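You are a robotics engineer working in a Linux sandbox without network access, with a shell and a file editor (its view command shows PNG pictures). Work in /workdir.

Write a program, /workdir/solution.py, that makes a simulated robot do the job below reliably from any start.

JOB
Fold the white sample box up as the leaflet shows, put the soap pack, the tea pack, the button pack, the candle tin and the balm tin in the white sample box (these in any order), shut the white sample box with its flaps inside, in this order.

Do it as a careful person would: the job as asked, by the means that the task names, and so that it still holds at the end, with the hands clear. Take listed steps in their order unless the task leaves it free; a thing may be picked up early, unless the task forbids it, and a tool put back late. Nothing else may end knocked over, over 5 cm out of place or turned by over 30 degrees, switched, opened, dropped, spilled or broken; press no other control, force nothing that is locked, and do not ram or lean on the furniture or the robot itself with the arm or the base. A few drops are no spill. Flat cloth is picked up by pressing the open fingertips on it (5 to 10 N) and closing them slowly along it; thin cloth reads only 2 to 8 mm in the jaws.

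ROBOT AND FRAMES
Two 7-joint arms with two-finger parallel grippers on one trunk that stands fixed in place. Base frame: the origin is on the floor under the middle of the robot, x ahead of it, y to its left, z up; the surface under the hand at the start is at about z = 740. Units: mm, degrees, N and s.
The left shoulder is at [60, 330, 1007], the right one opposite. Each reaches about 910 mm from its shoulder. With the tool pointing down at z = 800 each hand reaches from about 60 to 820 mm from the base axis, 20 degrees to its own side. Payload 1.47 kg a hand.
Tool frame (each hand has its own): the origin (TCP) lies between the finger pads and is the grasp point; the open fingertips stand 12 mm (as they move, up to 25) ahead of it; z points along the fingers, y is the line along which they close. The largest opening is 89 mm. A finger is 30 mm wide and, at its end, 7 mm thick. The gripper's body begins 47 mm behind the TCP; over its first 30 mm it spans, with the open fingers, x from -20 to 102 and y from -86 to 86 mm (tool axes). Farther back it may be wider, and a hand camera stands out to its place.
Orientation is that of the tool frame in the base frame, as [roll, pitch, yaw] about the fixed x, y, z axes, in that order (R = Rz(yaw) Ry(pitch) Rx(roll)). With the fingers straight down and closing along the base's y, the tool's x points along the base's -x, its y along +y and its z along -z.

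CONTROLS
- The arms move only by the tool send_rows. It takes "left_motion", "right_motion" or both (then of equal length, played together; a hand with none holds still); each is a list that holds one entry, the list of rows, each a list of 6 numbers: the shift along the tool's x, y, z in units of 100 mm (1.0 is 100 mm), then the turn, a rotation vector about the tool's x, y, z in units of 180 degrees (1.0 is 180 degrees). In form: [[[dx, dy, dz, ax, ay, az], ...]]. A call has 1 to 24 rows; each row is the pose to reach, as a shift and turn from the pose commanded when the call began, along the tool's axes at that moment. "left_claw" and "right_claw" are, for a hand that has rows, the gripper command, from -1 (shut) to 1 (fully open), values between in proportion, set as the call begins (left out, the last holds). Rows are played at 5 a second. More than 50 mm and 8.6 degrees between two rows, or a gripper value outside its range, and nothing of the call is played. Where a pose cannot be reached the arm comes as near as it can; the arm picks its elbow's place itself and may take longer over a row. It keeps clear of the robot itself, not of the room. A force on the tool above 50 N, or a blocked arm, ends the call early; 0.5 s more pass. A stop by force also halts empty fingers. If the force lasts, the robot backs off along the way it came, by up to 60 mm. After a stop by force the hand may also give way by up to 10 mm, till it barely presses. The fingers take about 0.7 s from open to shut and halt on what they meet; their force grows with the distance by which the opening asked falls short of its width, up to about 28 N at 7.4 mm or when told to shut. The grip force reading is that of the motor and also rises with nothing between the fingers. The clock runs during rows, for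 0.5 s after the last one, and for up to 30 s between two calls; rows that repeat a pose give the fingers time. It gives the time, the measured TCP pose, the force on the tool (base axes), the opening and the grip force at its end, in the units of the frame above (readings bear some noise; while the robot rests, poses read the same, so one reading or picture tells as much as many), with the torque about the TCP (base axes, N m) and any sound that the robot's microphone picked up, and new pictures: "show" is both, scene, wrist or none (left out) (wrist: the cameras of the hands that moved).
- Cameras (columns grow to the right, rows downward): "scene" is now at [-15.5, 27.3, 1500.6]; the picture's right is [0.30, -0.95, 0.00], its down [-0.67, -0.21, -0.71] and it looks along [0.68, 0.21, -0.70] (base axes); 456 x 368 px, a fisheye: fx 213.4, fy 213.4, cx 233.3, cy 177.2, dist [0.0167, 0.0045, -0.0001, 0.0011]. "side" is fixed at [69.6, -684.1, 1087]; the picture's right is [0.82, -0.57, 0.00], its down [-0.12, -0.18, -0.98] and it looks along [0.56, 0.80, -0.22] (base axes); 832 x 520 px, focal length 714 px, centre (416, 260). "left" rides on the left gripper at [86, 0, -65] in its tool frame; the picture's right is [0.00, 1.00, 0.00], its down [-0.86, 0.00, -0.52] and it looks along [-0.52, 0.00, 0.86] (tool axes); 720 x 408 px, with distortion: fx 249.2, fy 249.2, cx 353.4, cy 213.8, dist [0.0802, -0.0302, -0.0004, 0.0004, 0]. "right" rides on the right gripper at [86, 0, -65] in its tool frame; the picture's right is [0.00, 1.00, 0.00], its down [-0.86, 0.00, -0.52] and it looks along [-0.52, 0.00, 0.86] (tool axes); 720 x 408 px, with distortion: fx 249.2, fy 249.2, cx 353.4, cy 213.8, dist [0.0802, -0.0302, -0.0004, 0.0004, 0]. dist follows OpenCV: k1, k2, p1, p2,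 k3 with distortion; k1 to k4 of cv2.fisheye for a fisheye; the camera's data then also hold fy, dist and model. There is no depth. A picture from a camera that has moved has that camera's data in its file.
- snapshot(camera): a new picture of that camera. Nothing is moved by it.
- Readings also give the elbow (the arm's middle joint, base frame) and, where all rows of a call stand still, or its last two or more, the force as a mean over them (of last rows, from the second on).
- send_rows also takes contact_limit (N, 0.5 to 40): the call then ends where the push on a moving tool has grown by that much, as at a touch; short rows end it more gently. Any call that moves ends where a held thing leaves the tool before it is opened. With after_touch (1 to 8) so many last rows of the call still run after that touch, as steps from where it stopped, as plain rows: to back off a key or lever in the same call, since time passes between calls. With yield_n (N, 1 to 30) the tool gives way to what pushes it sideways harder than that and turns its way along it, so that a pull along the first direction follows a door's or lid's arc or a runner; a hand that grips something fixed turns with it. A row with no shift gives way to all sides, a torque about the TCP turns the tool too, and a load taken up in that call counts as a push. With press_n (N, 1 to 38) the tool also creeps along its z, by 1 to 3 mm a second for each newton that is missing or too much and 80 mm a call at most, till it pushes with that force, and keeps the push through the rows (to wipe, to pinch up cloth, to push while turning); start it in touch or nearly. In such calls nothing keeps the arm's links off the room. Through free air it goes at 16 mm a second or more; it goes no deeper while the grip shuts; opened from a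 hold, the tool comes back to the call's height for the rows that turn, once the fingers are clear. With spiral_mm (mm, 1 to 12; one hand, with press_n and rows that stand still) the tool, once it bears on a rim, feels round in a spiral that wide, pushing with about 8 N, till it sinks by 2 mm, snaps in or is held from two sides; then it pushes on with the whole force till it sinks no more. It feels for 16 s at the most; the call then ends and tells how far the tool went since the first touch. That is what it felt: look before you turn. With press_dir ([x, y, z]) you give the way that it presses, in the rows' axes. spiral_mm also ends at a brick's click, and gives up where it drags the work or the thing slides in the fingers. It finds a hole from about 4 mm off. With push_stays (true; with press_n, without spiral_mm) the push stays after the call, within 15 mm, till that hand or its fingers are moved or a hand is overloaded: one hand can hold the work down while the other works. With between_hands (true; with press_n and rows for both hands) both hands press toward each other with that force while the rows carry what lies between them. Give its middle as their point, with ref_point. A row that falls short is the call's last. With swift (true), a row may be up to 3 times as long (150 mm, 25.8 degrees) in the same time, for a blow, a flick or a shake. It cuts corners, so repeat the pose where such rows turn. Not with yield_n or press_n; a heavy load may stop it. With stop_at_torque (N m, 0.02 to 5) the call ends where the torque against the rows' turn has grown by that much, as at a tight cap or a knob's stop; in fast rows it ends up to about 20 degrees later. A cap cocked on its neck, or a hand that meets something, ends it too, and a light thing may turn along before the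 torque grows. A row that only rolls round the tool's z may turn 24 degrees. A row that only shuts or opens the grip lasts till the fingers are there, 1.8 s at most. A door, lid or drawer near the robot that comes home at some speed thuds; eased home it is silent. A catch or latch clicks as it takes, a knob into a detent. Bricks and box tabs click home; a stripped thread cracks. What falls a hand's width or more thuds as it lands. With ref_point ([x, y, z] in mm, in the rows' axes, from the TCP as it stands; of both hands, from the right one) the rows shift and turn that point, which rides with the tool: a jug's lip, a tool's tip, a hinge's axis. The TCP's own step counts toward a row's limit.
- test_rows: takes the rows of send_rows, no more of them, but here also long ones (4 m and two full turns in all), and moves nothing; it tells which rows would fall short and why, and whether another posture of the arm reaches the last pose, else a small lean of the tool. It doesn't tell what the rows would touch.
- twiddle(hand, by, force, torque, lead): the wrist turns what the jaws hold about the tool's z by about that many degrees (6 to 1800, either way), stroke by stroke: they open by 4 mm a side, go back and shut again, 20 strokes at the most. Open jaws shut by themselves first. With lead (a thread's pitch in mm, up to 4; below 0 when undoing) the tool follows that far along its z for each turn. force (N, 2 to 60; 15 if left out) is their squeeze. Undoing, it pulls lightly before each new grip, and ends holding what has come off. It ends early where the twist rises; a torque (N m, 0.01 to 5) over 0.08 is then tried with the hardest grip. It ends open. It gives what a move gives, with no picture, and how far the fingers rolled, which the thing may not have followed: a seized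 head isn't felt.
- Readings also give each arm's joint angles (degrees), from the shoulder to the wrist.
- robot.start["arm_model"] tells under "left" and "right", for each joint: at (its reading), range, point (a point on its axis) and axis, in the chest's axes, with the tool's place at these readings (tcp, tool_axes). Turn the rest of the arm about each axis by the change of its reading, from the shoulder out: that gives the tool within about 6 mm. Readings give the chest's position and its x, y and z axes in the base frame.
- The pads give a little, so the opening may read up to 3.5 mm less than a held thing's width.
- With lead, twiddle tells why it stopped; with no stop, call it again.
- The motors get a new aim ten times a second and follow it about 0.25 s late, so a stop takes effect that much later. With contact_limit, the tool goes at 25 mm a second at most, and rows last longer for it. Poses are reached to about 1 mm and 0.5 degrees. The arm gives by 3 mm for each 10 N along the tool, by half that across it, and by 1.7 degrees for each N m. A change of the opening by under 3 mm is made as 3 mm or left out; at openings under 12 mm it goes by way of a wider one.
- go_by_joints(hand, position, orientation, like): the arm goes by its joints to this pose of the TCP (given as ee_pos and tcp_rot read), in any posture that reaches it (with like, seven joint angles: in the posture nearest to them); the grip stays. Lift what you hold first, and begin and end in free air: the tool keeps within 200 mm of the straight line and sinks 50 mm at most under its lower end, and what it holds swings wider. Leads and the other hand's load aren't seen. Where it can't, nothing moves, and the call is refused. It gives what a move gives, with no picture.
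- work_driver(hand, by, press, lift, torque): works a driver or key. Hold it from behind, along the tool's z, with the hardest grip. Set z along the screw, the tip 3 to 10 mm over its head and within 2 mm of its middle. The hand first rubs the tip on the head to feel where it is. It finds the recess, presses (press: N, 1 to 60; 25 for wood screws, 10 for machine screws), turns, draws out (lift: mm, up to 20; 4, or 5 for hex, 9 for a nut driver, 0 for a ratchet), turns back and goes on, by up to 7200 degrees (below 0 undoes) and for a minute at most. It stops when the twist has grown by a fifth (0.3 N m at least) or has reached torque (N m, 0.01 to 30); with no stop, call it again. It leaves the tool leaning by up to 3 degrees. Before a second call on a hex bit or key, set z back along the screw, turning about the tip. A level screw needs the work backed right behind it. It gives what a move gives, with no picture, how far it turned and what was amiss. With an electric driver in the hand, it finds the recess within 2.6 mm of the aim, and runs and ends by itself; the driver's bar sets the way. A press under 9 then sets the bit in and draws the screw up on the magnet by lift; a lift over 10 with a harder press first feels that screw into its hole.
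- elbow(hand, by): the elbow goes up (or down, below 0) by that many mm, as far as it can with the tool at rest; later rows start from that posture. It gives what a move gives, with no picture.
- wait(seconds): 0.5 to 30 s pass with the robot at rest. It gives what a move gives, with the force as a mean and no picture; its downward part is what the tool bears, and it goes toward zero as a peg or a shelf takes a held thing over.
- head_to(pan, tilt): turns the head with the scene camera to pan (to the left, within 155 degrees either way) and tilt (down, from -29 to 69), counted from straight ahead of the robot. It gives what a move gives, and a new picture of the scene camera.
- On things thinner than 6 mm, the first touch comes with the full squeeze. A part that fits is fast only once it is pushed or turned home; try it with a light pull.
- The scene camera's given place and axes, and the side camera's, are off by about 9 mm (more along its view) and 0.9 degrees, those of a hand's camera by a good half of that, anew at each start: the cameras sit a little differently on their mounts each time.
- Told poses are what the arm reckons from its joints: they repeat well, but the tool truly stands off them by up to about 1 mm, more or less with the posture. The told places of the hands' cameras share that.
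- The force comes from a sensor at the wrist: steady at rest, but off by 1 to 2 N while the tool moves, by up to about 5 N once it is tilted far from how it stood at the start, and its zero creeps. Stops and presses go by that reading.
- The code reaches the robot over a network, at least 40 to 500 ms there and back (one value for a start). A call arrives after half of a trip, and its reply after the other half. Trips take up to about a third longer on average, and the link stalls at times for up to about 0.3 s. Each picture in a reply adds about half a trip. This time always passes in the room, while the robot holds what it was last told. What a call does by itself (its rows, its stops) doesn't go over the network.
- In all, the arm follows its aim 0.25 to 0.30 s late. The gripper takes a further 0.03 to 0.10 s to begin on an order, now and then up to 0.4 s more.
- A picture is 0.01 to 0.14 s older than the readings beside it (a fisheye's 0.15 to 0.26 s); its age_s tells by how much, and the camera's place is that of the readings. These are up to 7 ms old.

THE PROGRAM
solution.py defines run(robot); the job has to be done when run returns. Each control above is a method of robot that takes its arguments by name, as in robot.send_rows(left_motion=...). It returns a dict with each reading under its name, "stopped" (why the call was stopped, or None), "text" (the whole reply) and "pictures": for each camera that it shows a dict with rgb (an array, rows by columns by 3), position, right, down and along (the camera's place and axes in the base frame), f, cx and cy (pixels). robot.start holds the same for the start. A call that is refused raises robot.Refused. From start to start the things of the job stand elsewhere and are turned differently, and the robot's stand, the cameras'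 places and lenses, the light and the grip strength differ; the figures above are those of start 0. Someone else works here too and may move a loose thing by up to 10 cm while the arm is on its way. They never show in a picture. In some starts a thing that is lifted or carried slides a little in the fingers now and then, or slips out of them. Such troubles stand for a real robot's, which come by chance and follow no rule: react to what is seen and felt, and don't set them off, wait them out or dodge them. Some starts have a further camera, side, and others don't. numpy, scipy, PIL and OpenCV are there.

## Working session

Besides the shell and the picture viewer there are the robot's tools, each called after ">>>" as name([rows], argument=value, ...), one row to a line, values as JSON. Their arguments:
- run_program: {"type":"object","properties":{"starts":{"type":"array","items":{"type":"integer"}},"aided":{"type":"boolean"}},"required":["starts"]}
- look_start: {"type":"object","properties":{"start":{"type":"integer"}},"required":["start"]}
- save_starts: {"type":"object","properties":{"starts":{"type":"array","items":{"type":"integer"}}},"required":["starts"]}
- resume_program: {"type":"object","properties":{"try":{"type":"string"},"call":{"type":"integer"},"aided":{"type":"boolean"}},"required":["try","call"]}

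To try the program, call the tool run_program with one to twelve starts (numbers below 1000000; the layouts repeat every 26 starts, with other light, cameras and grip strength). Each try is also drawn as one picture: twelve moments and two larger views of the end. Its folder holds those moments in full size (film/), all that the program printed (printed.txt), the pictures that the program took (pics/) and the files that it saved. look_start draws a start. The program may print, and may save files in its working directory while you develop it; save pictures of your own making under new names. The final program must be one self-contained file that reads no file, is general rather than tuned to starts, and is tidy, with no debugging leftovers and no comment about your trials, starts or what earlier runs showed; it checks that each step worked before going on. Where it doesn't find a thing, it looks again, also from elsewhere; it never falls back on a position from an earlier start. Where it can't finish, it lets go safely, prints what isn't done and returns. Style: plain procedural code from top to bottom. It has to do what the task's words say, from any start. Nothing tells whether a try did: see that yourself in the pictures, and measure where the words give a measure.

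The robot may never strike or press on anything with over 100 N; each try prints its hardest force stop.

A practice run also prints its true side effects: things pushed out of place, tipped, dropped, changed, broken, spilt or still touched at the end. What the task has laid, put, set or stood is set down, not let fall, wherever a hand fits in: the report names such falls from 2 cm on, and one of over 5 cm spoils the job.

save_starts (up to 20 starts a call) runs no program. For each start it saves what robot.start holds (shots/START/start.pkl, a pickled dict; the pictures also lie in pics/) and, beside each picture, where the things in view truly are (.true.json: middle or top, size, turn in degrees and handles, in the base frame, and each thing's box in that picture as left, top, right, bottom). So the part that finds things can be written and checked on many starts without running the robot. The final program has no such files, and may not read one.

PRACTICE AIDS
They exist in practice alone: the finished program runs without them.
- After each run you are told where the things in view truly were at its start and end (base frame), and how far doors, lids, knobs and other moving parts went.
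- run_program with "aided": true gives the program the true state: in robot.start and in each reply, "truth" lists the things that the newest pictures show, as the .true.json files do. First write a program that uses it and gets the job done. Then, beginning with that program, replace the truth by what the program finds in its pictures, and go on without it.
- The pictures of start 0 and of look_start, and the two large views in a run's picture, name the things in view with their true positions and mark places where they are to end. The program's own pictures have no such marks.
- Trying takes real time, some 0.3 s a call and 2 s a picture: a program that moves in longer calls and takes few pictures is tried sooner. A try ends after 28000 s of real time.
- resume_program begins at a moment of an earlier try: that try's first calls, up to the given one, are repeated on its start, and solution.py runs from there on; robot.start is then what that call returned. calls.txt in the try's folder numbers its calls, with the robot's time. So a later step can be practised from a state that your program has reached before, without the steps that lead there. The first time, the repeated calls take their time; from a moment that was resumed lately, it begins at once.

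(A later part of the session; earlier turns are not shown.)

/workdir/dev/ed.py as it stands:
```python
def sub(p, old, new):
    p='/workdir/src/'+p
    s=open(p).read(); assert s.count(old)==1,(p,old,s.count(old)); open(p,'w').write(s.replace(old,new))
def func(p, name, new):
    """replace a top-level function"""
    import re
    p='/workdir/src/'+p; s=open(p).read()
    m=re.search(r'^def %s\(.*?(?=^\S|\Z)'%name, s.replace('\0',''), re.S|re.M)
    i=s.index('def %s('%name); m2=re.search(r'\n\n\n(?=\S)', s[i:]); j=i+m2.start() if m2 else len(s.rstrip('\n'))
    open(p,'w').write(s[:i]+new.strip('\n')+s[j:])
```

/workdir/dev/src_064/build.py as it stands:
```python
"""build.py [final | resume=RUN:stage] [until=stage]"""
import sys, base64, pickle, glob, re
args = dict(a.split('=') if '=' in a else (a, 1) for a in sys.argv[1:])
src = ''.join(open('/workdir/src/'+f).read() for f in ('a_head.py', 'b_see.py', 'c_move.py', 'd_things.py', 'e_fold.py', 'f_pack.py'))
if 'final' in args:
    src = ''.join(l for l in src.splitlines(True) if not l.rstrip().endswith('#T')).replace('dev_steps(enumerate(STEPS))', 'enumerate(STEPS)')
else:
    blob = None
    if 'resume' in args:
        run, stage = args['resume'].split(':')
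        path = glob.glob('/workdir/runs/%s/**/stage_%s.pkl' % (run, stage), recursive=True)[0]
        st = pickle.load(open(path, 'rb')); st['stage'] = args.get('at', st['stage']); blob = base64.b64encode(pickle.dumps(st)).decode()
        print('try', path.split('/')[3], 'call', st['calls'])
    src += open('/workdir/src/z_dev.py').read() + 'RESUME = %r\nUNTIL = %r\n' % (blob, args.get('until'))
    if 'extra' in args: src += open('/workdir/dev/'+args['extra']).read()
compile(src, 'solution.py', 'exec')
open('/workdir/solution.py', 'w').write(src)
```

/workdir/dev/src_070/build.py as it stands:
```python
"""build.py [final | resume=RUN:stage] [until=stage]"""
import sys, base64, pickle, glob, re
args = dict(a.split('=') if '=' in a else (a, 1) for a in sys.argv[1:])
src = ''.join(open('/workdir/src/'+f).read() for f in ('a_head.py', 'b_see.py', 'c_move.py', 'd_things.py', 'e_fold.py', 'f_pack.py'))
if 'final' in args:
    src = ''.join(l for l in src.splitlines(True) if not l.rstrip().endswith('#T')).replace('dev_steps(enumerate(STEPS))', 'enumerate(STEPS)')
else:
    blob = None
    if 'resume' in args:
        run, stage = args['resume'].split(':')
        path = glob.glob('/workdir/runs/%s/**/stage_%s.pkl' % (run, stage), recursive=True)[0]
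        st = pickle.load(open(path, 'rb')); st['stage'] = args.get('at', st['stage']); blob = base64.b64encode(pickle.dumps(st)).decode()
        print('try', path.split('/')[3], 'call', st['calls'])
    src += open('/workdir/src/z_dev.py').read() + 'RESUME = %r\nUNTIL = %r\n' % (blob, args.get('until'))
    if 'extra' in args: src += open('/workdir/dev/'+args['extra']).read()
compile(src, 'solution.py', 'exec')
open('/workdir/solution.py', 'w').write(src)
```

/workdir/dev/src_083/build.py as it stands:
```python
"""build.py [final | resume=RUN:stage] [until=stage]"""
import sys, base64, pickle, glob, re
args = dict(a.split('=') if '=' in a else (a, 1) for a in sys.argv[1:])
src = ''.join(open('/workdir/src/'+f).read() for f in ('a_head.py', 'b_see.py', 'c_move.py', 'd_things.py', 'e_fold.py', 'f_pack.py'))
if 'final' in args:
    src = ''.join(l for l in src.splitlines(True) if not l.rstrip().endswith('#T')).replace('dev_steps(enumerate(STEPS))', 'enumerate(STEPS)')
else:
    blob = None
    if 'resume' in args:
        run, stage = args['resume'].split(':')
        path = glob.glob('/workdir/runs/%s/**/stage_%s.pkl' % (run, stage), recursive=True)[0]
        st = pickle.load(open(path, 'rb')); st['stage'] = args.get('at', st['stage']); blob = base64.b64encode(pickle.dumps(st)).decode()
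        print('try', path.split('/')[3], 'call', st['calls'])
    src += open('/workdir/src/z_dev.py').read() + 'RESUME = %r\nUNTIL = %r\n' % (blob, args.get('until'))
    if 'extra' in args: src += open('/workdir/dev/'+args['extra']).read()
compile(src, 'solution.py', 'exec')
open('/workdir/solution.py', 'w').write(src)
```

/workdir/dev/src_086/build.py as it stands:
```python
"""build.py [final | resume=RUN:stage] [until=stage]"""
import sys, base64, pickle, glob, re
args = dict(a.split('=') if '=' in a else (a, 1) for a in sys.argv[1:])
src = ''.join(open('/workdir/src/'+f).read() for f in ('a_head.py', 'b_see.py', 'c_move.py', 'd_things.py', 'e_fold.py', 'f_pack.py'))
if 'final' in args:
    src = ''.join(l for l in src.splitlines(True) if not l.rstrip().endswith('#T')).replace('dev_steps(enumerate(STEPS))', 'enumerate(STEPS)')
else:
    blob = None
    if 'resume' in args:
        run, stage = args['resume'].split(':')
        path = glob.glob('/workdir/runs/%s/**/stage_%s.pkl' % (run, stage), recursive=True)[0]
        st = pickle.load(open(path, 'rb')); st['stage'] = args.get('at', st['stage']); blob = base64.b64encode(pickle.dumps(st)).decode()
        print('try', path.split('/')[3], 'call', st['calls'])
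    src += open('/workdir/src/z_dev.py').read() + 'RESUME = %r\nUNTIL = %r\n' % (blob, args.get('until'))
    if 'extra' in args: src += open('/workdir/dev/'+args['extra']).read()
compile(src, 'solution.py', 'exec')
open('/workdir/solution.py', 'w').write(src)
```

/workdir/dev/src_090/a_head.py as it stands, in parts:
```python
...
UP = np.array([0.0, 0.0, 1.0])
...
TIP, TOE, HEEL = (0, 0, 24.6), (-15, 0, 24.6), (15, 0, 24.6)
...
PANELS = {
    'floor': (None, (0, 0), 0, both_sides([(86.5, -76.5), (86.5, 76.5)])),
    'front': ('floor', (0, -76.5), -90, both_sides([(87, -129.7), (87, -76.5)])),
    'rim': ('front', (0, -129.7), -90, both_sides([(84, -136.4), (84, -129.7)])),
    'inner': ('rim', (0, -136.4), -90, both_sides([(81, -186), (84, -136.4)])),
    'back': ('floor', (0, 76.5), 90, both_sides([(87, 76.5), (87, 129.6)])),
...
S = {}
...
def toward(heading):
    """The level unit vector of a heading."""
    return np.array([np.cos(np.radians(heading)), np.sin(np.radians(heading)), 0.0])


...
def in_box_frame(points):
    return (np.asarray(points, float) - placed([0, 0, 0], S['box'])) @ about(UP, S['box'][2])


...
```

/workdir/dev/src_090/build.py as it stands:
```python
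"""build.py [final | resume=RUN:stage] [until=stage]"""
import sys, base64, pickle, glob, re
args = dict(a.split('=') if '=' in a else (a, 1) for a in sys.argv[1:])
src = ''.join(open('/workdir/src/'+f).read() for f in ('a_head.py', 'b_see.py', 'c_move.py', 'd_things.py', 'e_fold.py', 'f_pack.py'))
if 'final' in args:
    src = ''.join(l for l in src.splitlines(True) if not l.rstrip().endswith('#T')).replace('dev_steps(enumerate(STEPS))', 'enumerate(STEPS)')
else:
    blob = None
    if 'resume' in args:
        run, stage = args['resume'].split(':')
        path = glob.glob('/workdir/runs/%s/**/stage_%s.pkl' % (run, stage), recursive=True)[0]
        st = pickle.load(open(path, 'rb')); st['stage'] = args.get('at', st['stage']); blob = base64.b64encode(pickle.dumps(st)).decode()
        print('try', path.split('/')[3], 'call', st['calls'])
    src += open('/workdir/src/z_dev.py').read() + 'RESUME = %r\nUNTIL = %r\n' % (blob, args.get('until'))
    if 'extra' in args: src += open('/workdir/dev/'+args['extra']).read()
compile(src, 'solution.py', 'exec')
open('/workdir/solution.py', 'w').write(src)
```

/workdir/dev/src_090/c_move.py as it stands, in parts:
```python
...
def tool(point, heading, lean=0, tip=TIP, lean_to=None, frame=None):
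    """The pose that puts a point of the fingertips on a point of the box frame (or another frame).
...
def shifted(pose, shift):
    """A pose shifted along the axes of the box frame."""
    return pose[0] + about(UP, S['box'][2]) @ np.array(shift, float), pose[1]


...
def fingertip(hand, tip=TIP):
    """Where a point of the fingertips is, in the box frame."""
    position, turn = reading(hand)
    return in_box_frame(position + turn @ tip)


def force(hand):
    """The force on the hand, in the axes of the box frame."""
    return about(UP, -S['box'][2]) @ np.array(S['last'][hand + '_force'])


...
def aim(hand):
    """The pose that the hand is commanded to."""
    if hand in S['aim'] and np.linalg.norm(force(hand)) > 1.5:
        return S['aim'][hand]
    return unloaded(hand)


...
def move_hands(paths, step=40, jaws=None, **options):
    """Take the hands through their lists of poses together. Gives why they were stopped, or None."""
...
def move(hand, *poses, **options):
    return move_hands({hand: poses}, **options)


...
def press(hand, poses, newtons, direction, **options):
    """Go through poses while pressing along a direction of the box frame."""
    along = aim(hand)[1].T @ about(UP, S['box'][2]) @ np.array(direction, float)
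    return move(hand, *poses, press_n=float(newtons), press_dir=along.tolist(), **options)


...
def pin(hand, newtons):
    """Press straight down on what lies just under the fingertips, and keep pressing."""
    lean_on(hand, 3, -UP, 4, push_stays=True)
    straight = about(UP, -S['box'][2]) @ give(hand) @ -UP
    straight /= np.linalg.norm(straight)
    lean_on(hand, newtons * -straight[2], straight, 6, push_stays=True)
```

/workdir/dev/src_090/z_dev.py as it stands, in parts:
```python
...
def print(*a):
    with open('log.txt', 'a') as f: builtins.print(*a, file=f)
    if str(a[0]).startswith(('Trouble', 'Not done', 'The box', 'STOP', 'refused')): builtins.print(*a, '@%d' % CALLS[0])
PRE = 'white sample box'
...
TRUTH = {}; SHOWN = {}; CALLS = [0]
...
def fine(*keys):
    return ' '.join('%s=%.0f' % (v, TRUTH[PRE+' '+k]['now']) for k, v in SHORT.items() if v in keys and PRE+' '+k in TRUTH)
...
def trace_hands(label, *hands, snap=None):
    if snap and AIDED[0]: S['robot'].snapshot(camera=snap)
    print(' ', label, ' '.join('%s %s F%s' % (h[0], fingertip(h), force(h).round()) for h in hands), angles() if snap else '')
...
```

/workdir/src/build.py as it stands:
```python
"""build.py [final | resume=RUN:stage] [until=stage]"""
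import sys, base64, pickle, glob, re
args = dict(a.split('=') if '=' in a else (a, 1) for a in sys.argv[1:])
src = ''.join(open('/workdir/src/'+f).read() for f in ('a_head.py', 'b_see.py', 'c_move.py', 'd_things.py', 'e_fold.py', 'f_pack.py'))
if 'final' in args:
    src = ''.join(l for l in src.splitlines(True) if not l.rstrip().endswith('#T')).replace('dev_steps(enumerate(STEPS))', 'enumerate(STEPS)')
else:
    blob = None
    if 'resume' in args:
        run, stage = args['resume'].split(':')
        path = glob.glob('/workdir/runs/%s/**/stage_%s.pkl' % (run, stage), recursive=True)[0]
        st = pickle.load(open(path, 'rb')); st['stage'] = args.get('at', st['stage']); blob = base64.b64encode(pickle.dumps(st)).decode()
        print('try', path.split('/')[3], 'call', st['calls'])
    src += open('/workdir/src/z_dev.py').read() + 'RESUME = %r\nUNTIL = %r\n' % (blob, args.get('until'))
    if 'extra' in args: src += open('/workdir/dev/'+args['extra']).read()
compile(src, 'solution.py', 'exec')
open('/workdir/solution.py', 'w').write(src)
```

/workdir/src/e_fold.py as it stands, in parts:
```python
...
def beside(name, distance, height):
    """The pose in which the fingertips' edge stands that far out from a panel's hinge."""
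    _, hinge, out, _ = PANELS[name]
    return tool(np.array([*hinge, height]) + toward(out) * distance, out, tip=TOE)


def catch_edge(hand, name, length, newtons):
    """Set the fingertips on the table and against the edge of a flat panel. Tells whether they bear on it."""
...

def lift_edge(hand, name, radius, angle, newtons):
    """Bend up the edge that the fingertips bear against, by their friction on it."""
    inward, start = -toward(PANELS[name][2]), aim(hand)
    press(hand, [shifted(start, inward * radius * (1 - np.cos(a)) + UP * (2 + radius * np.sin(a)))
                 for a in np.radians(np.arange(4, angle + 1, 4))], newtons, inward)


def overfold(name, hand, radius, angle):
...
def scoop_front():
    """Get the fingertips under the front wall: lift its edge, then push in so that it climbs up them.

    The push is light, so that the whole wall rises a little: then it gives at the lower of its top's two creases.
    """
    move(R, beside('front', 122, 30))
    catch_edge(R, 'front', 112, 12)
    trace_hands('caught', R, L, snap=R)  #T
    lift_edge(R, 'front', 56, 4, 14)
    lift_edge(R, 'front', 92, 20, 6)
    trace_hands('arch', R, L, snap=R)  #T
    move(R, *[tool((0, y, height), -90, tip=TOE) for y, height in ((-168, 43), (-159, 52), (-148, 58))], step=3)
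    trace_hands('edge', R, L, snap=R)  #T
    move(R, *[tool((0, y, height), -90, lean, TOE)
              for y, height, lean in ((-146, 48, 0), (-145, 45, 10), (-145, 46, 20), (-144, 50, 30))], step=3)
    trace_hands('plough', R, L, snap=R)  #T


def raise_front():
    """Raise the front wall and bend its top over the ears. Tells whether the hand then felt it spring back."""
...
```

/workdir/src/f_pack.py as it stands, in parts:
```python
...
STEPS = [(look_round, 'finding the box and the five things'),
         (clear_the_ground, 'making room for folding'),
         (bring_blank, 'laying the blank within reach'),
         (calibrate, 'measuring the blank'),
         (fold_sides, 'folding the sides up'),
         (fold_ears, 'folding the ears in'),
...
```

```bash
cd /workdir/dev; python3 - <<'EOF'
from ed import *
func('e_fold.py', 'lift_edge', '''
def lift_edge(hand, name, radius, angle, newtons, lean=0):
    """Bend up the edge that the fingertips bear against, by their friction on it. The hand may lean as it goes."""
    out, (position, turn) = PANELS[name][2], aim(hand)
    start, angles = in_box_frame(position + turn @ TOE), np.radians(np.arange(4, angle + 1, 4))
    points = [start - toward(out) * radius * (1 - np.cos(a)) + UP * (2 + radius * np.sin(a)) for a in angles]
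    press(hand, [tool(point, out, lean * a / angles[-1], TOE) for point, a in zip(points, angles)],
          newtons, -toward(out), step=5)
''')
EOF
cat > x_lift2.py <<'EOF'

def fold_front():
    move_hands({L: [tool((0, 45, z), 90, 20, HEEL) for z in (90, 7)],
                R: [beside('front', 125, z) for z in (90, 85)]}, step=30, jaws=0)
    pin(L, 28)
    move(R, beside('front', 122, 30))
    catch_edge(R, 'front', 112, 12)
    def show(n):
        S['robot'].snapshot(camera=R)
        f, w, i = (np.radians(TRUTH[PRE + ' ' + k]['now']) for k in ('front wall', 'wall top', 'inner wall'))
        e = np.array([-76.5, 1.3]) + sum(r * np.array([-np.cos(a), np.sin(a)]) for r, a in ((53.2, f), (6.7, f + w), (49.6, f + w + i)))
        print(n, fingertip(R, TOE), force(R), fine('FW', 'WT', 'IW'), 'edge-toe', e - fingertip(R, TOE)[1:])
    lift_edge(R, 'front', 56, 4, 14); show('up')
    lift_edge(R, 'front', 92, 20, 6, 20); show('arch')
    for y, z, lean in ((-172, 38, 20), (-168, 39, 20), (-164, 40, 20), (-160, 41, 20), (-156, 42, 22), (-152, 44, 24), (-148, 47, 27), (-144, 50, 30)):
        move(R, tool((0, y, z), -90, lean, TOE), step=3); show('push')
STEPS[7] = (fold_front, '')
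EOF
cd ../src; python3 build.py resume=091_start98:fold_front until=fold_front extra=x_lift2.py
```

```text
try 091_start98 call 236
```

>>> resume_program(try="091_start98", call=236, aided=true)

```text
start 98: the program ran to its end; ended at 512 s after 29 calls; force stops 0; side effects: sample box is still touched; sample box inner is still touched; picture: runs/102_start98/film.png
truly, at the start (base frame, mm): white sample box middle [644.0, 177.0, 741.0], turned 21.0 degrees; soap pack middle [541.0, -59.0, 749.0], turned -9.0 degrees; white sample box inside top [643.0, 178.0, 743.0], turned 21.0 degrees; tea pack middle [739.0, -214.0, 749.0], turned 103.0 degrees; button pack middle [777.0, -21.0, 748.0], turned 60.0 degrees; candle tin middle [733.0, -104.0, 749.0], turned 44.0 degrees; balm tin middle [639.0, -105.0, 749.0], turned -160.0 degrees; white sample box left side middle [538.0, 136.0, 741.0], turned to -0.0 degrees (shut 90.0, open 0.0); white sample box left back ear middle [501.0, 232.0, 741.0], turned to 0.0 degrees (shut 90.0, open 0.0); white sample box left front ear middle [575.0, 40.0, 741.0], turned to -0.0 degrees (shut 90.0, open 0.0); white sample box left lid wing middle [475.0, 331.0, 741.0], turned to 0.0 degrees (shut 90.0, open 0.0); white sample box back wall middle [607.0, 273.0, 741.0], turned to -0.0 degrees (shut 90.0, open 0.0); white sample box front wall middle [681.0, 80.0, 741.0], turned to -0.0 degrees (shut 90.0, open 0.0); white sample box lid middle [571.0, 365.0, 741.0], turned to 0.0 degrees (shut 90.0, open 0.0); white sample box wall top middle [692.0, 53.0, 741.0], turned to -0.0 degrees (shut 90.0, open 0.0); white sample box inner wall middle [702.0, 25.0, 741.0], turned to -0.0 degrees (shut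 90.0, open 0.0)
truly, at the end (base frame, mm): white sample box middle [476.0, 28.0, 741.0], turned 2.0 degrees; soap pack middle [567.0, -397.0, 749.0], turned -46.0 degrees; white sample box inside top [476.0, 29.0, 743.0], turned 2.0 degrees; tea pack middle [471.0, -395.0, 749.0], turned 84.0 degrees; button pack middle [686.0, -303.0, 748.0], turned 38.0 degrees; candle tin middle [365.0, -399.0, 749.0], turned 14.0 degrees; white sample box inner wall middle [481.0, -115.0, 771.0], turned to 20.9 degrees (shut 90.0, open 0.0); white sample box left back ear middle [415.0, 99.0, 769.0], turned to 89.0 degrees (shut 90.0, open 0.0); white sample box right back ear middle [531.0, 103.0, 769.0], turned to 88.9 degrees (shut 90.0, open 0.0); white sample box back wall middle [472.0, 131.0, 741.0], turned to 0.2 degrees (shut 90.0, open 0.0); white sample box wall top middle [480.0, -104.0, 744.0], turned to 49.5 degrees (shut 90.0, open 0.0); white sample box left side middle [389.0, 25.0, 768.0], turned to 88.3 degrees (shut 90.0, open 0.0); white sample box right side middle [563.0, 31.0, 768.0], turned to 87.9 degrees (shut 90.0, open 0.0); white sample box front wall middle [479.0, -76.0, 741.0], turned to -0.1 degrees (shut 90.0, open 0.0); white sample box left front ear middle [420.0, -49.0, 769.0], turned to 87.6 degrees (shut 90.0, open 0.0); white sample box right front ear middle [537.0, -44.0, 769.0], turned to 88.0 degrees (shut 90.0, open 0.0)
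truly, parts that move: white sample box left side turns from 90 (shut) to 0 (open) degrees: -0 at the start, -0 to 88.4 on the way, 88.3 at the end; white sample box left back ear turns from 90 (shut) to 0 (open) degrees: 0 at the start, 0 to 89 on the way, 89 at the end; white sample box left front ear turns from 90 (shut) to 0 (open) degrees: -0 at the start, -0 to 87.7 on the way, 87.6 at the end; white sample box left lid wing turns from 90 (shut) to 0 (open) degrees: 0 at the start, 0 to 0.1 on the way, 0.1 at the end; white sample box back wall turns from 90 (shut) to 0 (open) degrees: -0 at the start, -0 to 0.2 on the way, 0.2 at the end; white sample box front wall turns from 90 (shut) to 0 (open) degrees: -0 at the start, -0.1 to 10.3 on the way, -0.1 at the end; white sample box lid turns from 90 (shut) to 0 (open) degrees: 0 at the start, 0 to 0 on the way, 0 at the end; white sample box wall top turns from 90 (shut) to 0 (open) degrees: -0 at the start, -0 to 49.5 on the way, 49.5 at the end
The box is folded, packed and shut. @265
```

```bash
cd /workdir/runs; cat $(ls -d */ | tail -1)log.txt; cd ../src;  python3 build.py resume=088_start91:fold_front until=fold_front extra=x_lift2.py
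```

```text
== fold_front @236 t=482 cpu 1
  good 0.71
  touched r [   0.1 -207.8   -0.2] F[1. 1. 2.] 
  leant r [  -0.1 -199.5    0. ] F[  0. -12.   5.] 
up [  -0.4 -182.8    3.2] [ 1.4 -9.7  0.5] FW=1 WT=1 IW=0 edge-toe [-3.1  1.5]
arch [  -0.5 -174.8   37.5] [-0.2 -4.6  1.6] FW=10 WT=10 IW=10 edge-toe [-3.3  0.3]
push [  -0.3 -174.4   38.2] [-1.4 -5.1  1.6] FW=10 WT=10 IW=10 edge-toe [-3.4  0.3]
push [  -0.  -172.7   39.2] [-1.4 -7.8  3.1] FW=9 WT=13 IW=12 edge-toe [-3.6  0.5]
push [   0.3 -168.1   41.4] [-1.6 -7.   3.6] FW=3 WT=24 IW=16 edge-toe [-3.7 -0.4]
push [   0.5 -164.2   42.1] [-1.3 -6.6  4.7] FW=-0 WT=32 IW=17 edge-toe [-3.9  0. ]
push [   0.7 -160.8   45.2] [-2.8 -8.5  8.1] FW=-0 WT=36 IW=18 edge-toe [-4.  -0.4]
push [   1.  -156.7   48.2] [-3.  -8.3 10.1] FW=-0 WT=39 IW=19 edge-toe [-4.1 -0.4]
push [   1.1 -151.4   51.8] [-2.3 -6.6  9.5] FW=-0 WT=44 IW=20 edge-toe [-4.4 -1.1]
push [   1.1 -146.    54.2] [-1.9 -4.8  8.5] FW=-0 WT=50 IW=21 edge-toe [-4.8 -1.2]
== end @265 t=512 cpu 1
The box is folded, packed and shut.
try 088_start91 call 223
```

>>> resume_program(try="088_start91", call=223, aided=true)

```text
start 91: the program ran to its end; ended at 517 s after 29 calls; force stops 0; side effects: sample box is still touched; sample box inner is still touched; picture: runs/103_start91/film.png
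truly, at the start (base frame, mm): white sample box middle [572.0, 226.0, 741.0], turned 23.0 degrees; soap pack middle [571.0, -132.0, 749.0], turned -89.0 degrees; white sample box inside top [572.0, 228.0, 743.0], turned 23.0 degrees; tea pack middle [385.0, -4.0, 749.0], turned 68.0 degrees; button pack middle [723.0, -194.0, 748.0], turned 101.0 degrees; candle tin middle [442.0, -200.0, 749.0], turned 79.0 degrees; balm tin middle [685.0, -106.0, 749.0], turned -69.0 degrees; white sample box left side middle [468.0, 182.0, 741.0], turned to -0.0 degrees (shut 90.0, open 0.0); white sample box left back ear middle [428.0, 277.0, 741.0], turned to 0.0 degrees (shut 90.0, open 0.0); white sample box left front ear middle [508.0, 88.0, 741.0], turned to -0.0 degrees (shut 90.0, open 0.0); white sample box back wall middle [532.0, 321.0, 741.0], turned to -0.0 degrees (shut 90.0, open 0.0); white sample box left lid wing middle [399.0, 375.0, 741.0], turned to 0.0 degrees (shut 90.0, open 0.0); white sample box front wall middle [613.0, 131.0, 741.0], turned to -0.0 degrees (shut 90.0, open 0.0); white sample box wall top middle [624.0, 103.0, 741.0], turned to -0.0 degrees (shut 90.0, open 0.0); white sample box lid middle [494.0, 411.0, 741.0], turned to 0.0 degrees (shut 90.0, open 0.0); white sample box inner wall middle [636.0, 76.0, 741.0], turned to -0.0 degrees (shut 90.0, open 0.0)
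truly, at the end (base frame, mm): white sample box middle [470.0, 24.0, 741.0], turned -2.0 degrees; soap pack middle [371.0, -402.0, 749.0], turned -123.0 degrees; white sample box inside top [470.0, 26.0, 743.0], turned -2.0 degrees; tea pack middle [470.0, -401.0, 749.0], turned 14.0 degrees; candle tin middle [569.0, -401.0, 749.0], turned 52.0 degrees; white sample box inner wall middle [464.0, -120.0, 793.0], turned to 9.2 degrees (shut 90.0, open 0.0); white sample box wall top middle [464.0, -101.0, 771.0], turned to 10.2 degrees (shut 90.0, open 0.0); white sample box left back ear middle [415.0, 100.0, 769.0], turned to 90.6 degrees (shut 90.0, open 0.0); white sample box right back ear middle [531.0, 95.0, 768.0], turned to 89.2 degrees (shut 90.0, open 0.0); white sample box back wall middle [474.0, 127.0, 741.0], turned to 0.2 degrees (shut 90.0, open 0.0); white sample box front wall middle [466.0, -75.0, 755.0], turned to 30.5 degrees (shut 90.0, open 0.0); white sample box left side middle [383.0, 28.0, 768.0], turned to 88.0 degrees (shut 90.0, open 0.0); white sample box right side middle [557.0, 20.0, 768.0], turned to 88.8 degrees (shut 90.0, open 0.0); white sample box left front ear middle [409.0, -47.0, 769.0], turned to 88.7 degrees (shut 90.0, open 0.0); white sample box right front ear middle [524.0, -53.0, 769.0], turned to 87.4 degrees (shut 90.0, open 0.0); white sample box lid middle [479.0, 225.0, 742.0], turned to -0.2 degrees (shut 90.0, open 0.0)
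truly, parts that move: white sample box left side turns from 90 (shut) to 0 (open) degrees: -0 at the start, -0 to 88.1 on the way, 88 at the end; white sample box left back ear turns from 90 (shut) to 0 (open) degrees: 0 at the start, 0 to 90.7 on the way, 90.6 at the end; white sample box left front ear turns from 90 (shut) to 0 (open) degrees: -0 at the start, -0 to 88.7 on the way, 88.7 at the end; white sample box back wall turns from 90 (shut) to 0 (open) degrees: -0 at the start, -0 to 0.2 on the way, 0.2 at the end; white sample box left lid wing turns from 90 (shut) to 0 (open) degrees: 0 at the start, 0 to 0.1 on the way, 0.1 at the end; white sample box front wall turns from 90 (shut) to 0 (open) degrees: -0 at the start, -0 to 30.5 on the way, 30.5 at the end; white sample box wall top turns from 90 (shut) to 0 (open) degrees: -0 at the start, -0 to 13.8 on the way, 10.2 at the end; white sample box lid turns from 90 (shut) to 0 (open) degrees: 0 at the start, -0.2 to 0 on the way, -0.2 at the end
The box is folded, packed and shut. @252
```

```bash
cd /workdir/runs; cat $(ls -d */ | tail -1)log.txt
```

```text
== fold_front @223 t=482 cpu 1
  good 0.57
  touched r [   0.3 -207.7   -0.3] F[-1.  0.  5.] 
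  leant r [   1.1 -200.1   -0.4] F[ -1. -13.   9.] 
up [   0.5 -183.5    2. ] [  0.2 -10.    0.5] FW=1 WT=0 IW=0 edge-toe [-2.4  2.1]
arch [   0.5 -175.8   36.1] [-0.3 -4.9  0.2] FW=11 WT=9 IW=8 edge-toe [-2.9  1.2]
push [   0.5 -175.4   37.5] [-0.2 -5.6  0.2] FW=12 WT=9 IW=8 edge-toe [-2.8  1. ]
push [   0.5 -172.9   38.7] [-0.2 -7.2  1.3] FW=12 WT=11 IW=10 edge-toe [-3.4  3.1]
push [   0.3 -168.1   39.7] [-0.4 -6.6  1.3] FW=13 WT=13 IW=12 edge-toe [-5.4  7.2]
push [   0.5 -163.5   40.9] [-0.6 -5.8  0.8] FW=16 WT=14 IW=13 edge-toe [-6.8 11.4]
push [   0.3 -158.4   42.4] [-0.2 -4.5  0.2] FW=20 WT=13 IW=12 edge-toe [-9.1 15.4]
push [   0.7 -154.2   44.2] [-0.  -4.1  0. ] FW=23 WT=12 IW=11 edge-toe [-10.8  17.7]
push [   0.2 -149.5   47. ] [-0.2 -3.8  0. ] FW=26 WT=12 IW=11 edge-toe [-12.8  19.3]
push [   0.3 -144.3   50. ] [-0.3 -2.6 -0.9] FW=30 WT=10 IW=9 edge-toe [-14.9  20.7]
== end @252 t=516 cpu 1
The box is folded, packed and shut.
```

```bash
cd /workdir/dev; python3 - <<'EOF'
from ed import *
func('e_fold.py', 'lift_edge', '''
def lift_edge(hand, name, radius, angle, newtons):
    """Bend up the edge that the fingertips bear against, by their friction on it."""
    inward, start = -toward(PANELS[name][2]), aim(hand)
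    press(hand, [shifted(start, inward * radius * (1 - np.cos(a)) + UP * (2 + radius * np.sin(a)))
                 for a in np.radians(np.arange(4, angle + 1, 4))], newtons, inward)
''')
sub('e_fold.py', "((-168, 43), (-159, 52), (-148, 58))", "((-168, 39), (-158, 44), (-147, 49))")
EOF
cat > x_scoop.py <<'EOF'

def fold_front():
    move_hands({L: [tool((0, 45, z), 90, 20, HEEL) for z in (90, 7)], R: [beside('front', 125, z) for z in (90, 85)]}, step=30, jaws=0)
    pin(L, 28)
    print(raise_front())
STEPS[7] = (fold_front, 'x')
EOF
cd ../src; python3 build.py resume=091_start98:fold_front until=fold_front
```

```text
try 091_start98 call 236
```

>>> resume_program(try="091_start98", call=236, aided=true)

```text
start 98: the program ran to its end; ended at 562 s after 56 calls; force stops 0; side effects: none; picture: runs/104_start98/film.png
truly, at the start (base frame, mm): white sample box middle [644.0, 177.0, 741.0], turned 21.0 degrees; soap pack middle [541.0, -59.0, 749.0], turned -9.0 degrees; white sample box inside top [643.0, 178.0, 743.0], turned 21.0 degrees; tea pack middle [739.0, -214.0, 749.0], turned 103.0 degrees; button pack middle [777.0, -21.0, 748.0], turned 60.0 degrees; candle tin middle [733.0, -104.0, 749.0], turned 44.0 degrees; balm tin middle [639.0, -105.0, 749.0], turned -160.0 degrees; white sample box left side middle [538.0, 136.0, 741.0], turned to -0.0 degrees (shut 90.0, open 0.0); white sample box left back ear middle [501.0, 232.0, 741.0], turned to 0.0 degrees (shut 90.0, open 0.0); white sample box left front ear middle [575.0, 40.0, 741.0], turned to -0.0 degrees (shut 90.0, open 0.0); white sample box left lid wing middle [475.0, 331.0, 741.0], turned to 0.0 degrees (shut 90.0, open 0.0); white sample box back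 wall middle [607.0, 273.0, 741.0], turned to -0.0 degrees (shut 90.0, open 0.0); white sample box front wall middle [681.0, 80.0, 741.0], turned to -0.0 degrees (shut 90.0, open 0.0); white sample box lid middle [571.0, 365.0, 741.0], turned to 0.0 degrees (shut 90.0, open 0.0); white sample box wall top middle [692.0, 53.0, 741.0], turned to -0.0 degrees (shut 90.0, open 0.0); white sample box inner wall middle [702.0, 25.0, 741.0], turned to -0.0 degrees (shut 90.0, open 0.0)
truly, at the end (base frame, mm): white sample box middle [471.0, 16.0, 741.0], turned 2.0 degrees; soap pack middle [567.0, -397.0, 749.0], turned -46.0 degrees; white sample box inside top [471.0, 18.0, 743.0], turned 2.0 degrees; tea pack middle [471.0, -395.0, 749.0], turned 84.0 degrees; button pack middle [686.0, -303.0, 748.0], turned 38.0 degrees; candle tin middle [365.0, -399.0, 749.0], turned 14.0 degrees; balm tin middle [683.0, -398.0, 749.0], turned 175.0 degrees; white sample box wall top middle [473.0, -57.0, 794.0], turned to 91.2 degrees (shut 90.0, open 0.0); white sample box right front ear middle [530.0, -55.0, 768.0], turned to 89.6 degrees (shut 90.0, open 0.0); white sample box lid middle [465.0, 217.0, 742.0], turned to 0.0 degrees (shut 90.0, open 0.0); white sample box front wall middle [473.0, -61.0, 768.0], turned to 89.5 degrees (shut 90.0, open 0.0); white sample box inner wall middle [473.0, -53.0, 768.0], turned to 88.0 degrees (shut 90.0, open 0.0); white sample box lid flap middle [462.0, 311.0, 742.0], turned to -0.0 degrees (shut 90.0, open 0.0); white sample box back wall middle [468.0, 119.0, 742.0], turned to 0.0 degrees (shut 90.0, open 0.0); white sample box right lid wing middle [567.0, 224.0, 742.0], turned to 0.0 degrees (shut 90.0, open 0.0); white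 sample box left lid wing middle [362.0, 217.0, 742.0], turned to 0.1 degrees (shut 90.0, open 0.0)
truly, parts that move: white sample box left side turns from 90 (shut) to 0 (open) degrees: -0 at the start, -0 to 90 on the way, 89.7 at the end; white sample box left back ear turns from 90 (shut) to 0 (open) degrees: 0 at the start, 0 to 89 on the way, 88.4 at the end; white sample box left front ear turns from 90 (shut) to 0 (open) degrees: -0 at the start, -0 to 89.6 on the way, 89.6 at the end; white sample box left lid wing turns from 90 (shut) to 0 (open) degrees: 0 at the start, 0 to 0.1 on the way, 0.1 at the end; white sample box back wall turns from 90 (shut) to 0 (open) degrees: -0 at the start, -0.1 to 0.2 on the way, 0 at the end; white sample box front wall turns from 90 (shut) to 0 (open) degrees: -0 at the start, -0.1 to 90 on the way, 89.5 at the end; white sample box lid turns from 90 (shut) to 0 (open) degrees: 0 at the start, -0.2 to 0.1 on the way, 0 at the end; white sample box wall top turns from 90 (shut) to 0 (open) degrees: -0 at the start, -0 to 97.2 on the way, 91.2 at the end
The box is folded, packed and shut. @292
```

```bash
cd /workdir/runs; cat $(ls -d */ | tail -1)log.txt; cd ../src;  python3 build.py resume=088_start91:fold_front until=fold_front
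```

```text
== fold_front @236 t=482 cpu 1
  good 0.98
  touched r [  -0.6 -208.6   -0.3] F[1. 1. 2.] 
  leant r [   0.1 -199.8    0. ] F[ -0. -12.   5.] 
  caught r [   0.1 -199.8    0. ] F[ -0. -12.   5.] l [ 1.3 32.7  7.9] F[-3.  0. 30.] LS=88 RS=88 LF=88 RF=88 LB=89 RB=89
  arch r [  -0.1 -191.9   37.1] F[ 2. -2.  0.] l [ 1.2 33.9  8. ] F[-3.  2. 30.] FW=12 WT=8 IW=7
  edge r [   0.8 -163.4   52.2] F[-2. -5.  8.] l [ 1.3 34.1  8. ] F[-3.  2. 30.] FW=-0 WT=54 IW=16
  plough r [   0.3 -155.9   43.1] F[-1. -1.  0.] l [ 1.3 34.1  8. ] F[-3.  2. 30.] FW=13 WT=44 IW=10
  up r [  0.7 -91.2  88.6] F[ 0. -0.  1.] l [ 1.4 34.1  8. ] F[-3.  2. 30.] FW=59 WT=46
  bent r [ -0.5 -47.   58.7] F[0. 0. 5.] l [ 1.4 34.1  8. ] F[-3.  2. 30.] FW=77 WT=86 IW=12
  roll 53 r [ -0.5 -55.2  49.3] F[1. 1. 2.] LF=89 FW=81 WT=82 IW=10
  roll 50 r [ -0.4 -53.9  41.2] F[0. 1. 4.] RF=90 FW=84 WT=89 IW=14
  roll 45 r [ -0.5 -55.2  34.4] F[-0.  2.  6.] LS=90 RS=90 IW=26
  roll 40 r [  0.  -58.6  27.4] F[1. 3. 4.] FW=87 IW=43
  roll 31 r [ -0.3 -62.   22.3] F[1. 4. 4.] FW=89 WT=97 IW=51
  roll 22 r [ -0.5 -64.4  20.9] F[2. 7. 3.] IW=62
  drawn 9.1 r [ -0.2 -73.1  10.3] F[-0.  1.  6.] FW=90 WT=71 IW=110
  pinched 9.1 r [  0.1 -73.3  10.3] F[1. 1. 5.] 
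  >> heard: click, click @285
  top r [  0.9 -73.1  56.7] F[1. 1. 1.] 
  pressed 2 r [  0.2 -74.2  55.1] F[-1.  3. 28.] WT=91 IW=88
box [471.   15.6   1.7] 0.98 err [ 0.  -0.4 -0.3]  @292
== end @292 t=561 cpu 1
The box is folded, packed and shut.
try 088_start91 call 223
```

>>> resume_program(try="088_start91", call=223, aided=true)

```text
start 91: the program ran to its end; ended at 627 s after 87 calls; force stops 0; side effects: none; picture: runs/105_start91/film.png
truly, at the start (base frame, mm): white sample box middle [572.0, 226.0, 741.0], turned 23.0 degrees; soap pack middle [571.0, -132.0, 749.0], turned -89.0 degrees; white sample box inside top [572.0, 228.0, 743.0], turned 23.0 degrees; tea pack middle [385.0, -4.0, 749.0], turned 68.0 degrees; button pack middle [723.0, -194.0, 748.0], turned 101.0 degrees; candle tin middle [442.0, -200.0, 749.0], turned 79.0 degrees; balm tin middle [685.0, -106.0, 749.0], turned -69.0 degrees; white sample box left side middle [468.0, 182.0, 741.0], turned to -0.0 degrees (shut 90.0, open 0.0); white sample box left back ear middle [428.0, 277.0, 741.0], turned to 0.0 degrees (shut 90.0, open 0.0); white sample box left front ear middle [508.0, 88.0, 741.0], turned to -0.0 degrees (shut 90.0, open 0.0); white sample box back wall middle [532.0, 321.0, 741.0], turned to -0.0 degrees (shut 90.0, open 0.0); white sample box left lid wing middle [399.0, 375.0, 741.0], turned to 0.0 degrees (shut 90.0, open 0.0); white sample box front wall middle [613.0, 131.0, 741.0], turned to -0.0 degrees (shut 90.0, open 0.0); white sample box wall top middle [624.0, 103.0, 741.0], turned to -0.0 degrees (shut 90.0, open 0.0); white sample box lid middle [494.0, 411.0, 741.0], turned to 0.0 degrees (shut 90.0, open 0.0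); white sample box inner wall middle [636.0, 76.0, 741.0], turned to -0.0 degrees (shut 90.0, open 0.0)
truly, at the end (base frame, mm): white sample box middle [466.0, 19.0, 741.0], turned -3.0 degrees; soap pack middle [371.0, -402.0, 749.0], turned -123.0 degrees; white sample box inside top [466.0, 20.0, 743.0], turned -3.0 degrees; tea pack middle [470.0, -401.0, 749.0], turned 14.0 degrees; candle tin middle [569.0, -401.0, 749.0], turned 52.0 degrees; white sample box wall top middle [461.0, -55.0, 794.0], turned to 91.7 degrees (shut 90.0, open 0.0); white sample box right front ear middle [519.0, -58.0, 768.0], turned to 89.6 degrees (shut 90.0, open 0.0); white sample box lid middle [477.0, 220.0, 742.0], turned to 0.0 degrees (shut 90.0, open 0.0); white sample box front wall middle [461.0, -58.0, 768.0], turned to 89.5 degrees (shut 90.0, open 0.0); white sample box inner wall middle [462.0, -51.0, 768.0], turned to 87.5 degrees (shut 90.0, open 0.0); white sample box lid flap middle [482.0, 313.0, 742.0], turned to -0.0 degrees (shut 90.0, open 0.0); white sample box back wall middle [471.0, 122.0, 742.0], turned to 0.0 degrees (shut 90.0, open 0.0); white sample box left lid wing middle [375.0, 229.0, 742.0], turned to 0.3 degrees (shut 90.0, open 0.0); white sample box right lid wing middle [579.0, 217.0, 742.0], turned to 0.3 degrees (shut 90.0, open 0.0); white sample box left front ear middle [404.0, -51.0, 768.0], turned to 89.6 degrees (shut 90.0, open 0.0); white sample box left back ear middle [412.0, 95.0, 768.0], turned to 90.1 degrees (shut 90.0, open 0.0)
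truly, parts that move: white sample box left side turns from 90 (shut) to 0 (open) degrees: -0 at the start, -0 to 90.2 on the way, 89.4 at the end; white sample box left back ear turns from 90 (shut) to 0 (open) degrees: 0 at the start, 0 to 90.7 on the way, 90.1 at the end; white sample box left front ear turns from 90 (shut) to 0 (open) degrees: -0 at the start, -0 to 91.1 on the way, 89.6 at the end; white sample box back wall turns from 90 (shut) to 0 (open) degrees: -0 at the start, -1.3 to 0.2 on the way, 0 at the end; white sample box left lid wing turns from 90 (shut) to 0 (open) degrees: 0 at the start, 0 to 0.3 on the way, 0.3 at the end; white sample box front wall turns from 90 (shut) to 0 (open) degrees: -0 at the start, -0 to 89.9 on the way, 89.5 at the end; white sample box wall top turns from 90 (shut) to 0 (open) degrees: -0 at the start, -0 to 97.4 on the way, 91.7 at the end; white sample box lid turns from 90 (shut) to 0 (open) degrees: 0 at the start, -0.2 to 0.1 on the way, 0 at the end
STOP @284 stopped in row 3 (right hand): the held thing left the tool; the commanded pose is now the measured one @284
STOP @287 stopped in row 3 (right hand): the held thing left the tool; the commanded pose is now the measured one @287
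The box is folded, packed and shut. @310
```

```bash
cd /workdir/runs; cat $(ls -d */ | tail -1)log.txt
```

```text
== fold_front @223 t=482 cpu 0
  good 0.65
  touched r [   0.3 -208.6   -0.5] F[-1. -0.  3.] 
  leant r [   0.5 -199.8   -0.3] F[ -2. -11.   7.] 
  caught r [   0.5 -199.8   -0.3] F[ -2. -11.   7.] l [ 0.4 31.2  7.9] F[-3. -1. 29.] LS=88 RS=89 LF=89 RF=87 LB=91 RB=89
  arch r [   0.4 -190.3   38.3] F[-0.  0.  0.] l [ 0.8 32.7  7.7] F[-4.  0. 30.] 
  edge r [  -0.3 -162.4   49.3] F[ 0. -0.  0.] l [ 0.9 32.7  7.7] F[-3.  0. 29.] 
  plough r [  -0.2 -156.2   42.1] F[-0. -1. -0.] l [ 0.9 32.7  7.7] F[-3.  0. 29.] 
  up r [ -0.1 -91.2  87.8] F[-0. -1. -0.] l [ 0.9 32.7  7.7] F[-3.  0. 30.] 
  bent r [  0.7 -47.9  56. ] F[ 0. -0.  0.] l [ 1.  32.7  7.7] F[-3.  0. 29.] 
box [466.9  24.1  -2.8] 1.00 err [-1.1 -0.9 -0.8]  @252
  good 0.33
  touched r [   0.1 -208.2   -0.2] F[-2. -1.  5.] 
  leant r [   0.4 -201.3   -0.3] F[ -2. -13.   9.] 
  caught r [   0.4 -201.3   -0.3] F[ -2. -13.   9.] l [-0.3 31.3  7.7] F[-4. -1. 29.] 
  arch r [  -0.5 -193.    36.8] F[ 1. -3.  0.] l [ 0.2 32.5  7.6] F[-4.  0. 30.] FW=12 WT=8 IW=7
  edge r [   0.9 -164.2   49.7] F[ 0. -3.  2.] l [ 0.3 32.6  7.6] F[-3.  1. 30.] FW=2 WT=53 IW=16
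  plough r [   0.8 -157.8   43.2] F[-1. -3. -0.] l [ 0.4 32.7  7.6] F[-3.  1. 30.] FW=12 WT=45 IW=10
  up r [  1.1 -91.4  89. ] F[ 0. -2. -0.] l [ 0.4 32.7  7.6] F[-3.  1. 30.] FW=60
  bent r [  0.7 -48.3  58.4] F[ 0. -1.  5.] l [ 0.5 32.7  7.6] F[-3.  1. 30.] FW=77 WT=86 IW=12
  roll 54 r [ -0.  -54.8  50. ] F[ 1. -1.  1.] RF=89 FW=82 WT=81 IW=8
  roll 49 r [ -0.4 -53.8  42.2] F[-1. -0.  2.] LF=91 FW=87 WT=88 IW=11
  roll 46 r [ -0.5 -55.2  34.9] F[-1.  0.  3.] LS=90 LF=90 WT=96 IW=16
STOP @284 stopped in row 3 (right hand): the held thing left the tool; the commanded pose is now the measured one
  roll 39 r [  0.7 -58.2  28.4] F[-1. -0.  5.] RS=90 FW=88 WT=97 IW=32
STOP @287 stopped in row 3 (right hand): the held thing left the tool; the commanded pose is now the measured one
  roll 29 r [  1.3 -62.2  23. ] F[1. 3. 3.] IW=50
  roll 21 r [  1.2 -65.2  21.4] F[2. 4. 3.] IW=62
  drawn 9.2 r [ -0.3 -73.4  10.2] F[0. 0. 0.] FW=90 WT=71 IW=109
  pinched 9.2 r [ -0.2 -72.4  10.2] F[ 0. -0.  1.] 
  >> heard: click, click @303
  top r [  0.1 -72.8  56.6] F[ 0. -0.  1.] 
  pressed 2 r [  0.2 -73.8  54.8] F[-4.  2. 30.] WT=92 IW=88 BW=-1
box [465.   17.3  -3.4] 0.98 err [-1.  -1.7 -0.4] BW=0 @310
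== end @310 t=626 cpu 2
The box is folded, packed and shut.
```

```bash
cd /workdir/dev; cat > x_arch.py <<'EOF'

def fold_front():
    move_hands({L: [tool((0, 45, z), 90, 20, HEEL) for z in (90, 7)], R: [beside('front', 125, z) for z in (90, 85)]}, step=30, jaws=0)
    pin(L, 28)
    for k in range(9):
        move(R, beside('front', 122, 30))
        catch_edge(R, 'front', 112, 12)
        if k % 3 == 0:
            lift_edge(R, 'front', 56, 4, 12); lift_edge(R, 'front', 72, 24, 9)
        elif k % 3 == 1:
            lift_edge(R, 'front', 72, 28, 9)
        else:
            lift_edge(R, 'front', 72, 28, 11)
        trace_hands('ARCH %d' % (k % 3), R, snap=R); print('     ', fine('FW', 'WT', 'IW'))
        move(R, shifted(aim(R), (0, -10, -15)), shifted(aim(R), (0, -25, -25)), step=3)
STEPS[7] = (fold_front, 'x')
EOF
cd ../src; python3 build.py resume=088_start91:fold_front until=fold_front extra=x_arch.py
```

```text
try 088_start91 call 223
```

>>> resume_program(try="088_start91", call=223, aided=true)

```text
start 91: the program ran to its end; ended at 633 s after 87 calls; force stops 0; side effects: sample box is still touched; picture: runs/106_start91/film.png
truly, at the start (base frame, mm): white sample box middle [572.0, 226.0, 741.0], turned 23.0 degrees; soap pack middle [571.0, -132.0, 749.0], turned -89.0 degrees; white sample box inside top [572.0, 228.0, 743.0], turned 23.0 degrees; tea pack middle [385.0, -4.0, 749.0], turned 68.0 degrees; button pack middle [723.0, -194.0, 748.0], turned 101.0 degrees; candle tin middle [442.0, -200.0, 749.0], turned 79.0 degrees; balm tin middle [685.0, -106.0, 749.0], turned -69.0 degrees; white sample box left side middle [468.0, 182.0, 741.0], turned to -0.0 degrees (shut 90.0, open 0.0); white sample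 box left back ear middle [428.0, 277.0, 741.0], turned to 0.0 degrees (shut 90.0, open 0.0); white sample box left front ear middle [508.0, 88.0, 741.0], turned to -0.0 degrees (shut 90.0, open 0.0); white sample box back wall middle [532.0, 321.0, 741.0], turned to -0.0 degrees (shut 90.0, open 0.0); white sample box left lid wing middle [399.0, 375.0, 741.0], turned to 0.0 degrees (shut 90.0, open 0.0); white sample box front wall middle [613.0, 131.0, 741.0], turned to -0.0 degrees (shut 90.0, open 0.0); white sample box wall top middle [624.0, 103.0, 741.0], turned to -0.0 degrees (shut 90.0, open 0.0); white sample box lid middle [494.0, 411.0, 741.0], turned to 0.0 degrees (shut 90.0, open 0.0); white sample box inner wall middle [636.0, 76.0, 741.0], turned to -0.0 degrees (shut 90.0, open 0.0)
truly, at the end (base frame, mm): white sample box middle [471.0, 26.0, 741.0], turned -3.0 degrees; soap pack middle [371.0, -402.0, 749.0], turned -123.0 degrees; white sample box inside top [471.0, 28.0, 743.0], turned -3.0 degrees; tea pack middle [470.0, -401.0, 749.0], turned 14.0 degrees; candle tin middle [569.0, -401.0, 749.0], turned 52.0 degrees; white sample box inner wall middle [463.0, -136.0, 742.0], turned to 0.8 degrees (shut 90.0, open 0.0); white sample box left back ear middle [416.0, 102.0, 769.0], turned to 90.5 degrees (shut 90.0, open 0.0); white sample box right back ear middle [532.0, 97.0, 769.0], turned to 89.1 degrees (shut 90.0, open 0.0); white sample box back wall middle [476.0, 129.0, 742.0], turned to 0.3 degrees (shut 90.0, open 0.0); white sample box wall top middle [464.0, -107.0, 742.0], turned to 0.6 degrees (shut 90.0, open 0.0); white sample box left side middle [383.0, 30.0, 768.0], turned to 87.9 degrees (shut 90.0, open 0.0); white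 sample box right side middle [558.0, 22.0, 768.0], turned to 88.7 degrees (shut 90.0, open 0.0); white sample box front wall middle [466.0, -77.0, 741.0], turned to -0.0 degrees (shut 90.0, open 0.0); white sample box left front ear middle [409.0, -45.0, 769.0], turned to 88.6 degrees (shut 90.0, open 0.0); white sample box right front ear middle [525.0, -51.0, 769.0], turned to 87.3 degrees (shut 90.0, open 0.0); white sample box lid middle [481.0, 227.0, 742.0], turned to -0.3 degrees (shut 90.0, open 0.0)
truly, parts that move: white sample box left side turns from 90 (shut) to 0 (open) degrees: -0 at the start, -0 to 88.1 on the way, 87.9 at the end; white sample box left back ear turns from 90 (shut) to 0 (open) degrees: 0 at the start, 0 to 90.7 on the way, 90.5 at the end; white sample box left front ear turns from 90 (shut) to 0 (open) degrees: -0 at the start, -0 to 88.7 on the way, 88.6 at the end; white sample box back wall turns from 90 (shut) to 0 (open) degrees: -0 at the start, -0 to 0.3 on the way, 0.3 at the end; white sample box left lid wing turns from 90 (shut) to 0 (open) degrees: 0 at the start, 0 to 0.1 on the way, 0.1 at the end; white sample box front wall turns from 90 (shut) to 0 (open) degrees: -0 at the start, -0 to 10.7 on the way, -0 at the end; white sample box wall top turns from 90 (shut) to 0 (open) degrees: -0 at the start, -0 to 12.1 on the way, 0.6 at the end; white sample box lid turns from 90 (shut) to 0 (open) degrees: 0 at the start, -0.3 to 0 on the way, -0.3 at the end
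The box is folded, packed and shut. @310
```

```bash
cd /workdir/runs; grep -A1 -E "ARCH" $(ls -d */ | tail -1)log.txt | grep -v '^--' | paste - - | cut -c1-130; cd ../src;  python3 build.py resume=091_start98:fold_front until=fold_front extra=x_arch.py
```

```text
  ARCH 0 r [   0.3 -192.1   34.6] F[-0. -7.  2.] LS=88 RS=89 LF=89 RF=87 LB=91 RB=89 FW=10 WT=9 IW=9	      FW=10 WT=9 IW=9
  ARCH 1 r [   0.1 -191.8   33. ] F[ 0. -7.  1.] 	      FW=9 WT=10 IW=9
  ARCH 2 r [  -0.3 -190.5   34. ] F[-1. -8.  2.] FW=8 WT=11 IW=11	      FW=8 WT=11 IW=11
  ARCH 0 r [  -0.9 -190.1   35.1] F[-0. -5.  1.] FW=11 WT=9 IW=8	      FW=11 WT=9 IW=8
  ARCH 1 r [  -0.6 -190.2   33.8] F[-0. -7.  2.] FW=9	      FW=9 WT=10 IW=9
  ARCH 2 r [   0.7 -189.2   34. ] F[ 0. -8.  2.] FW=8 WT=12 IW=11	      FW=8 WT=12 IW=11
  ARCH 0 r [   0.4 -189.2   35. ] F[ 1. -6.  1.] FW=10 WT=10 IW=9	      FW=10 WT=10 IW=9
  ARCH 1 r [   0.  -189.8   33.5] F[ 1. -8.  2.] FW=9	      FW=9 WT=10 IW=9
  ARCH 2 r [  -0.2 -189.1   33.5] F[ 1. -9.  2.] FW=8 WT=11 IW=11	      FW=8 WT=11 IW=11
try 091_start98 call 236
```

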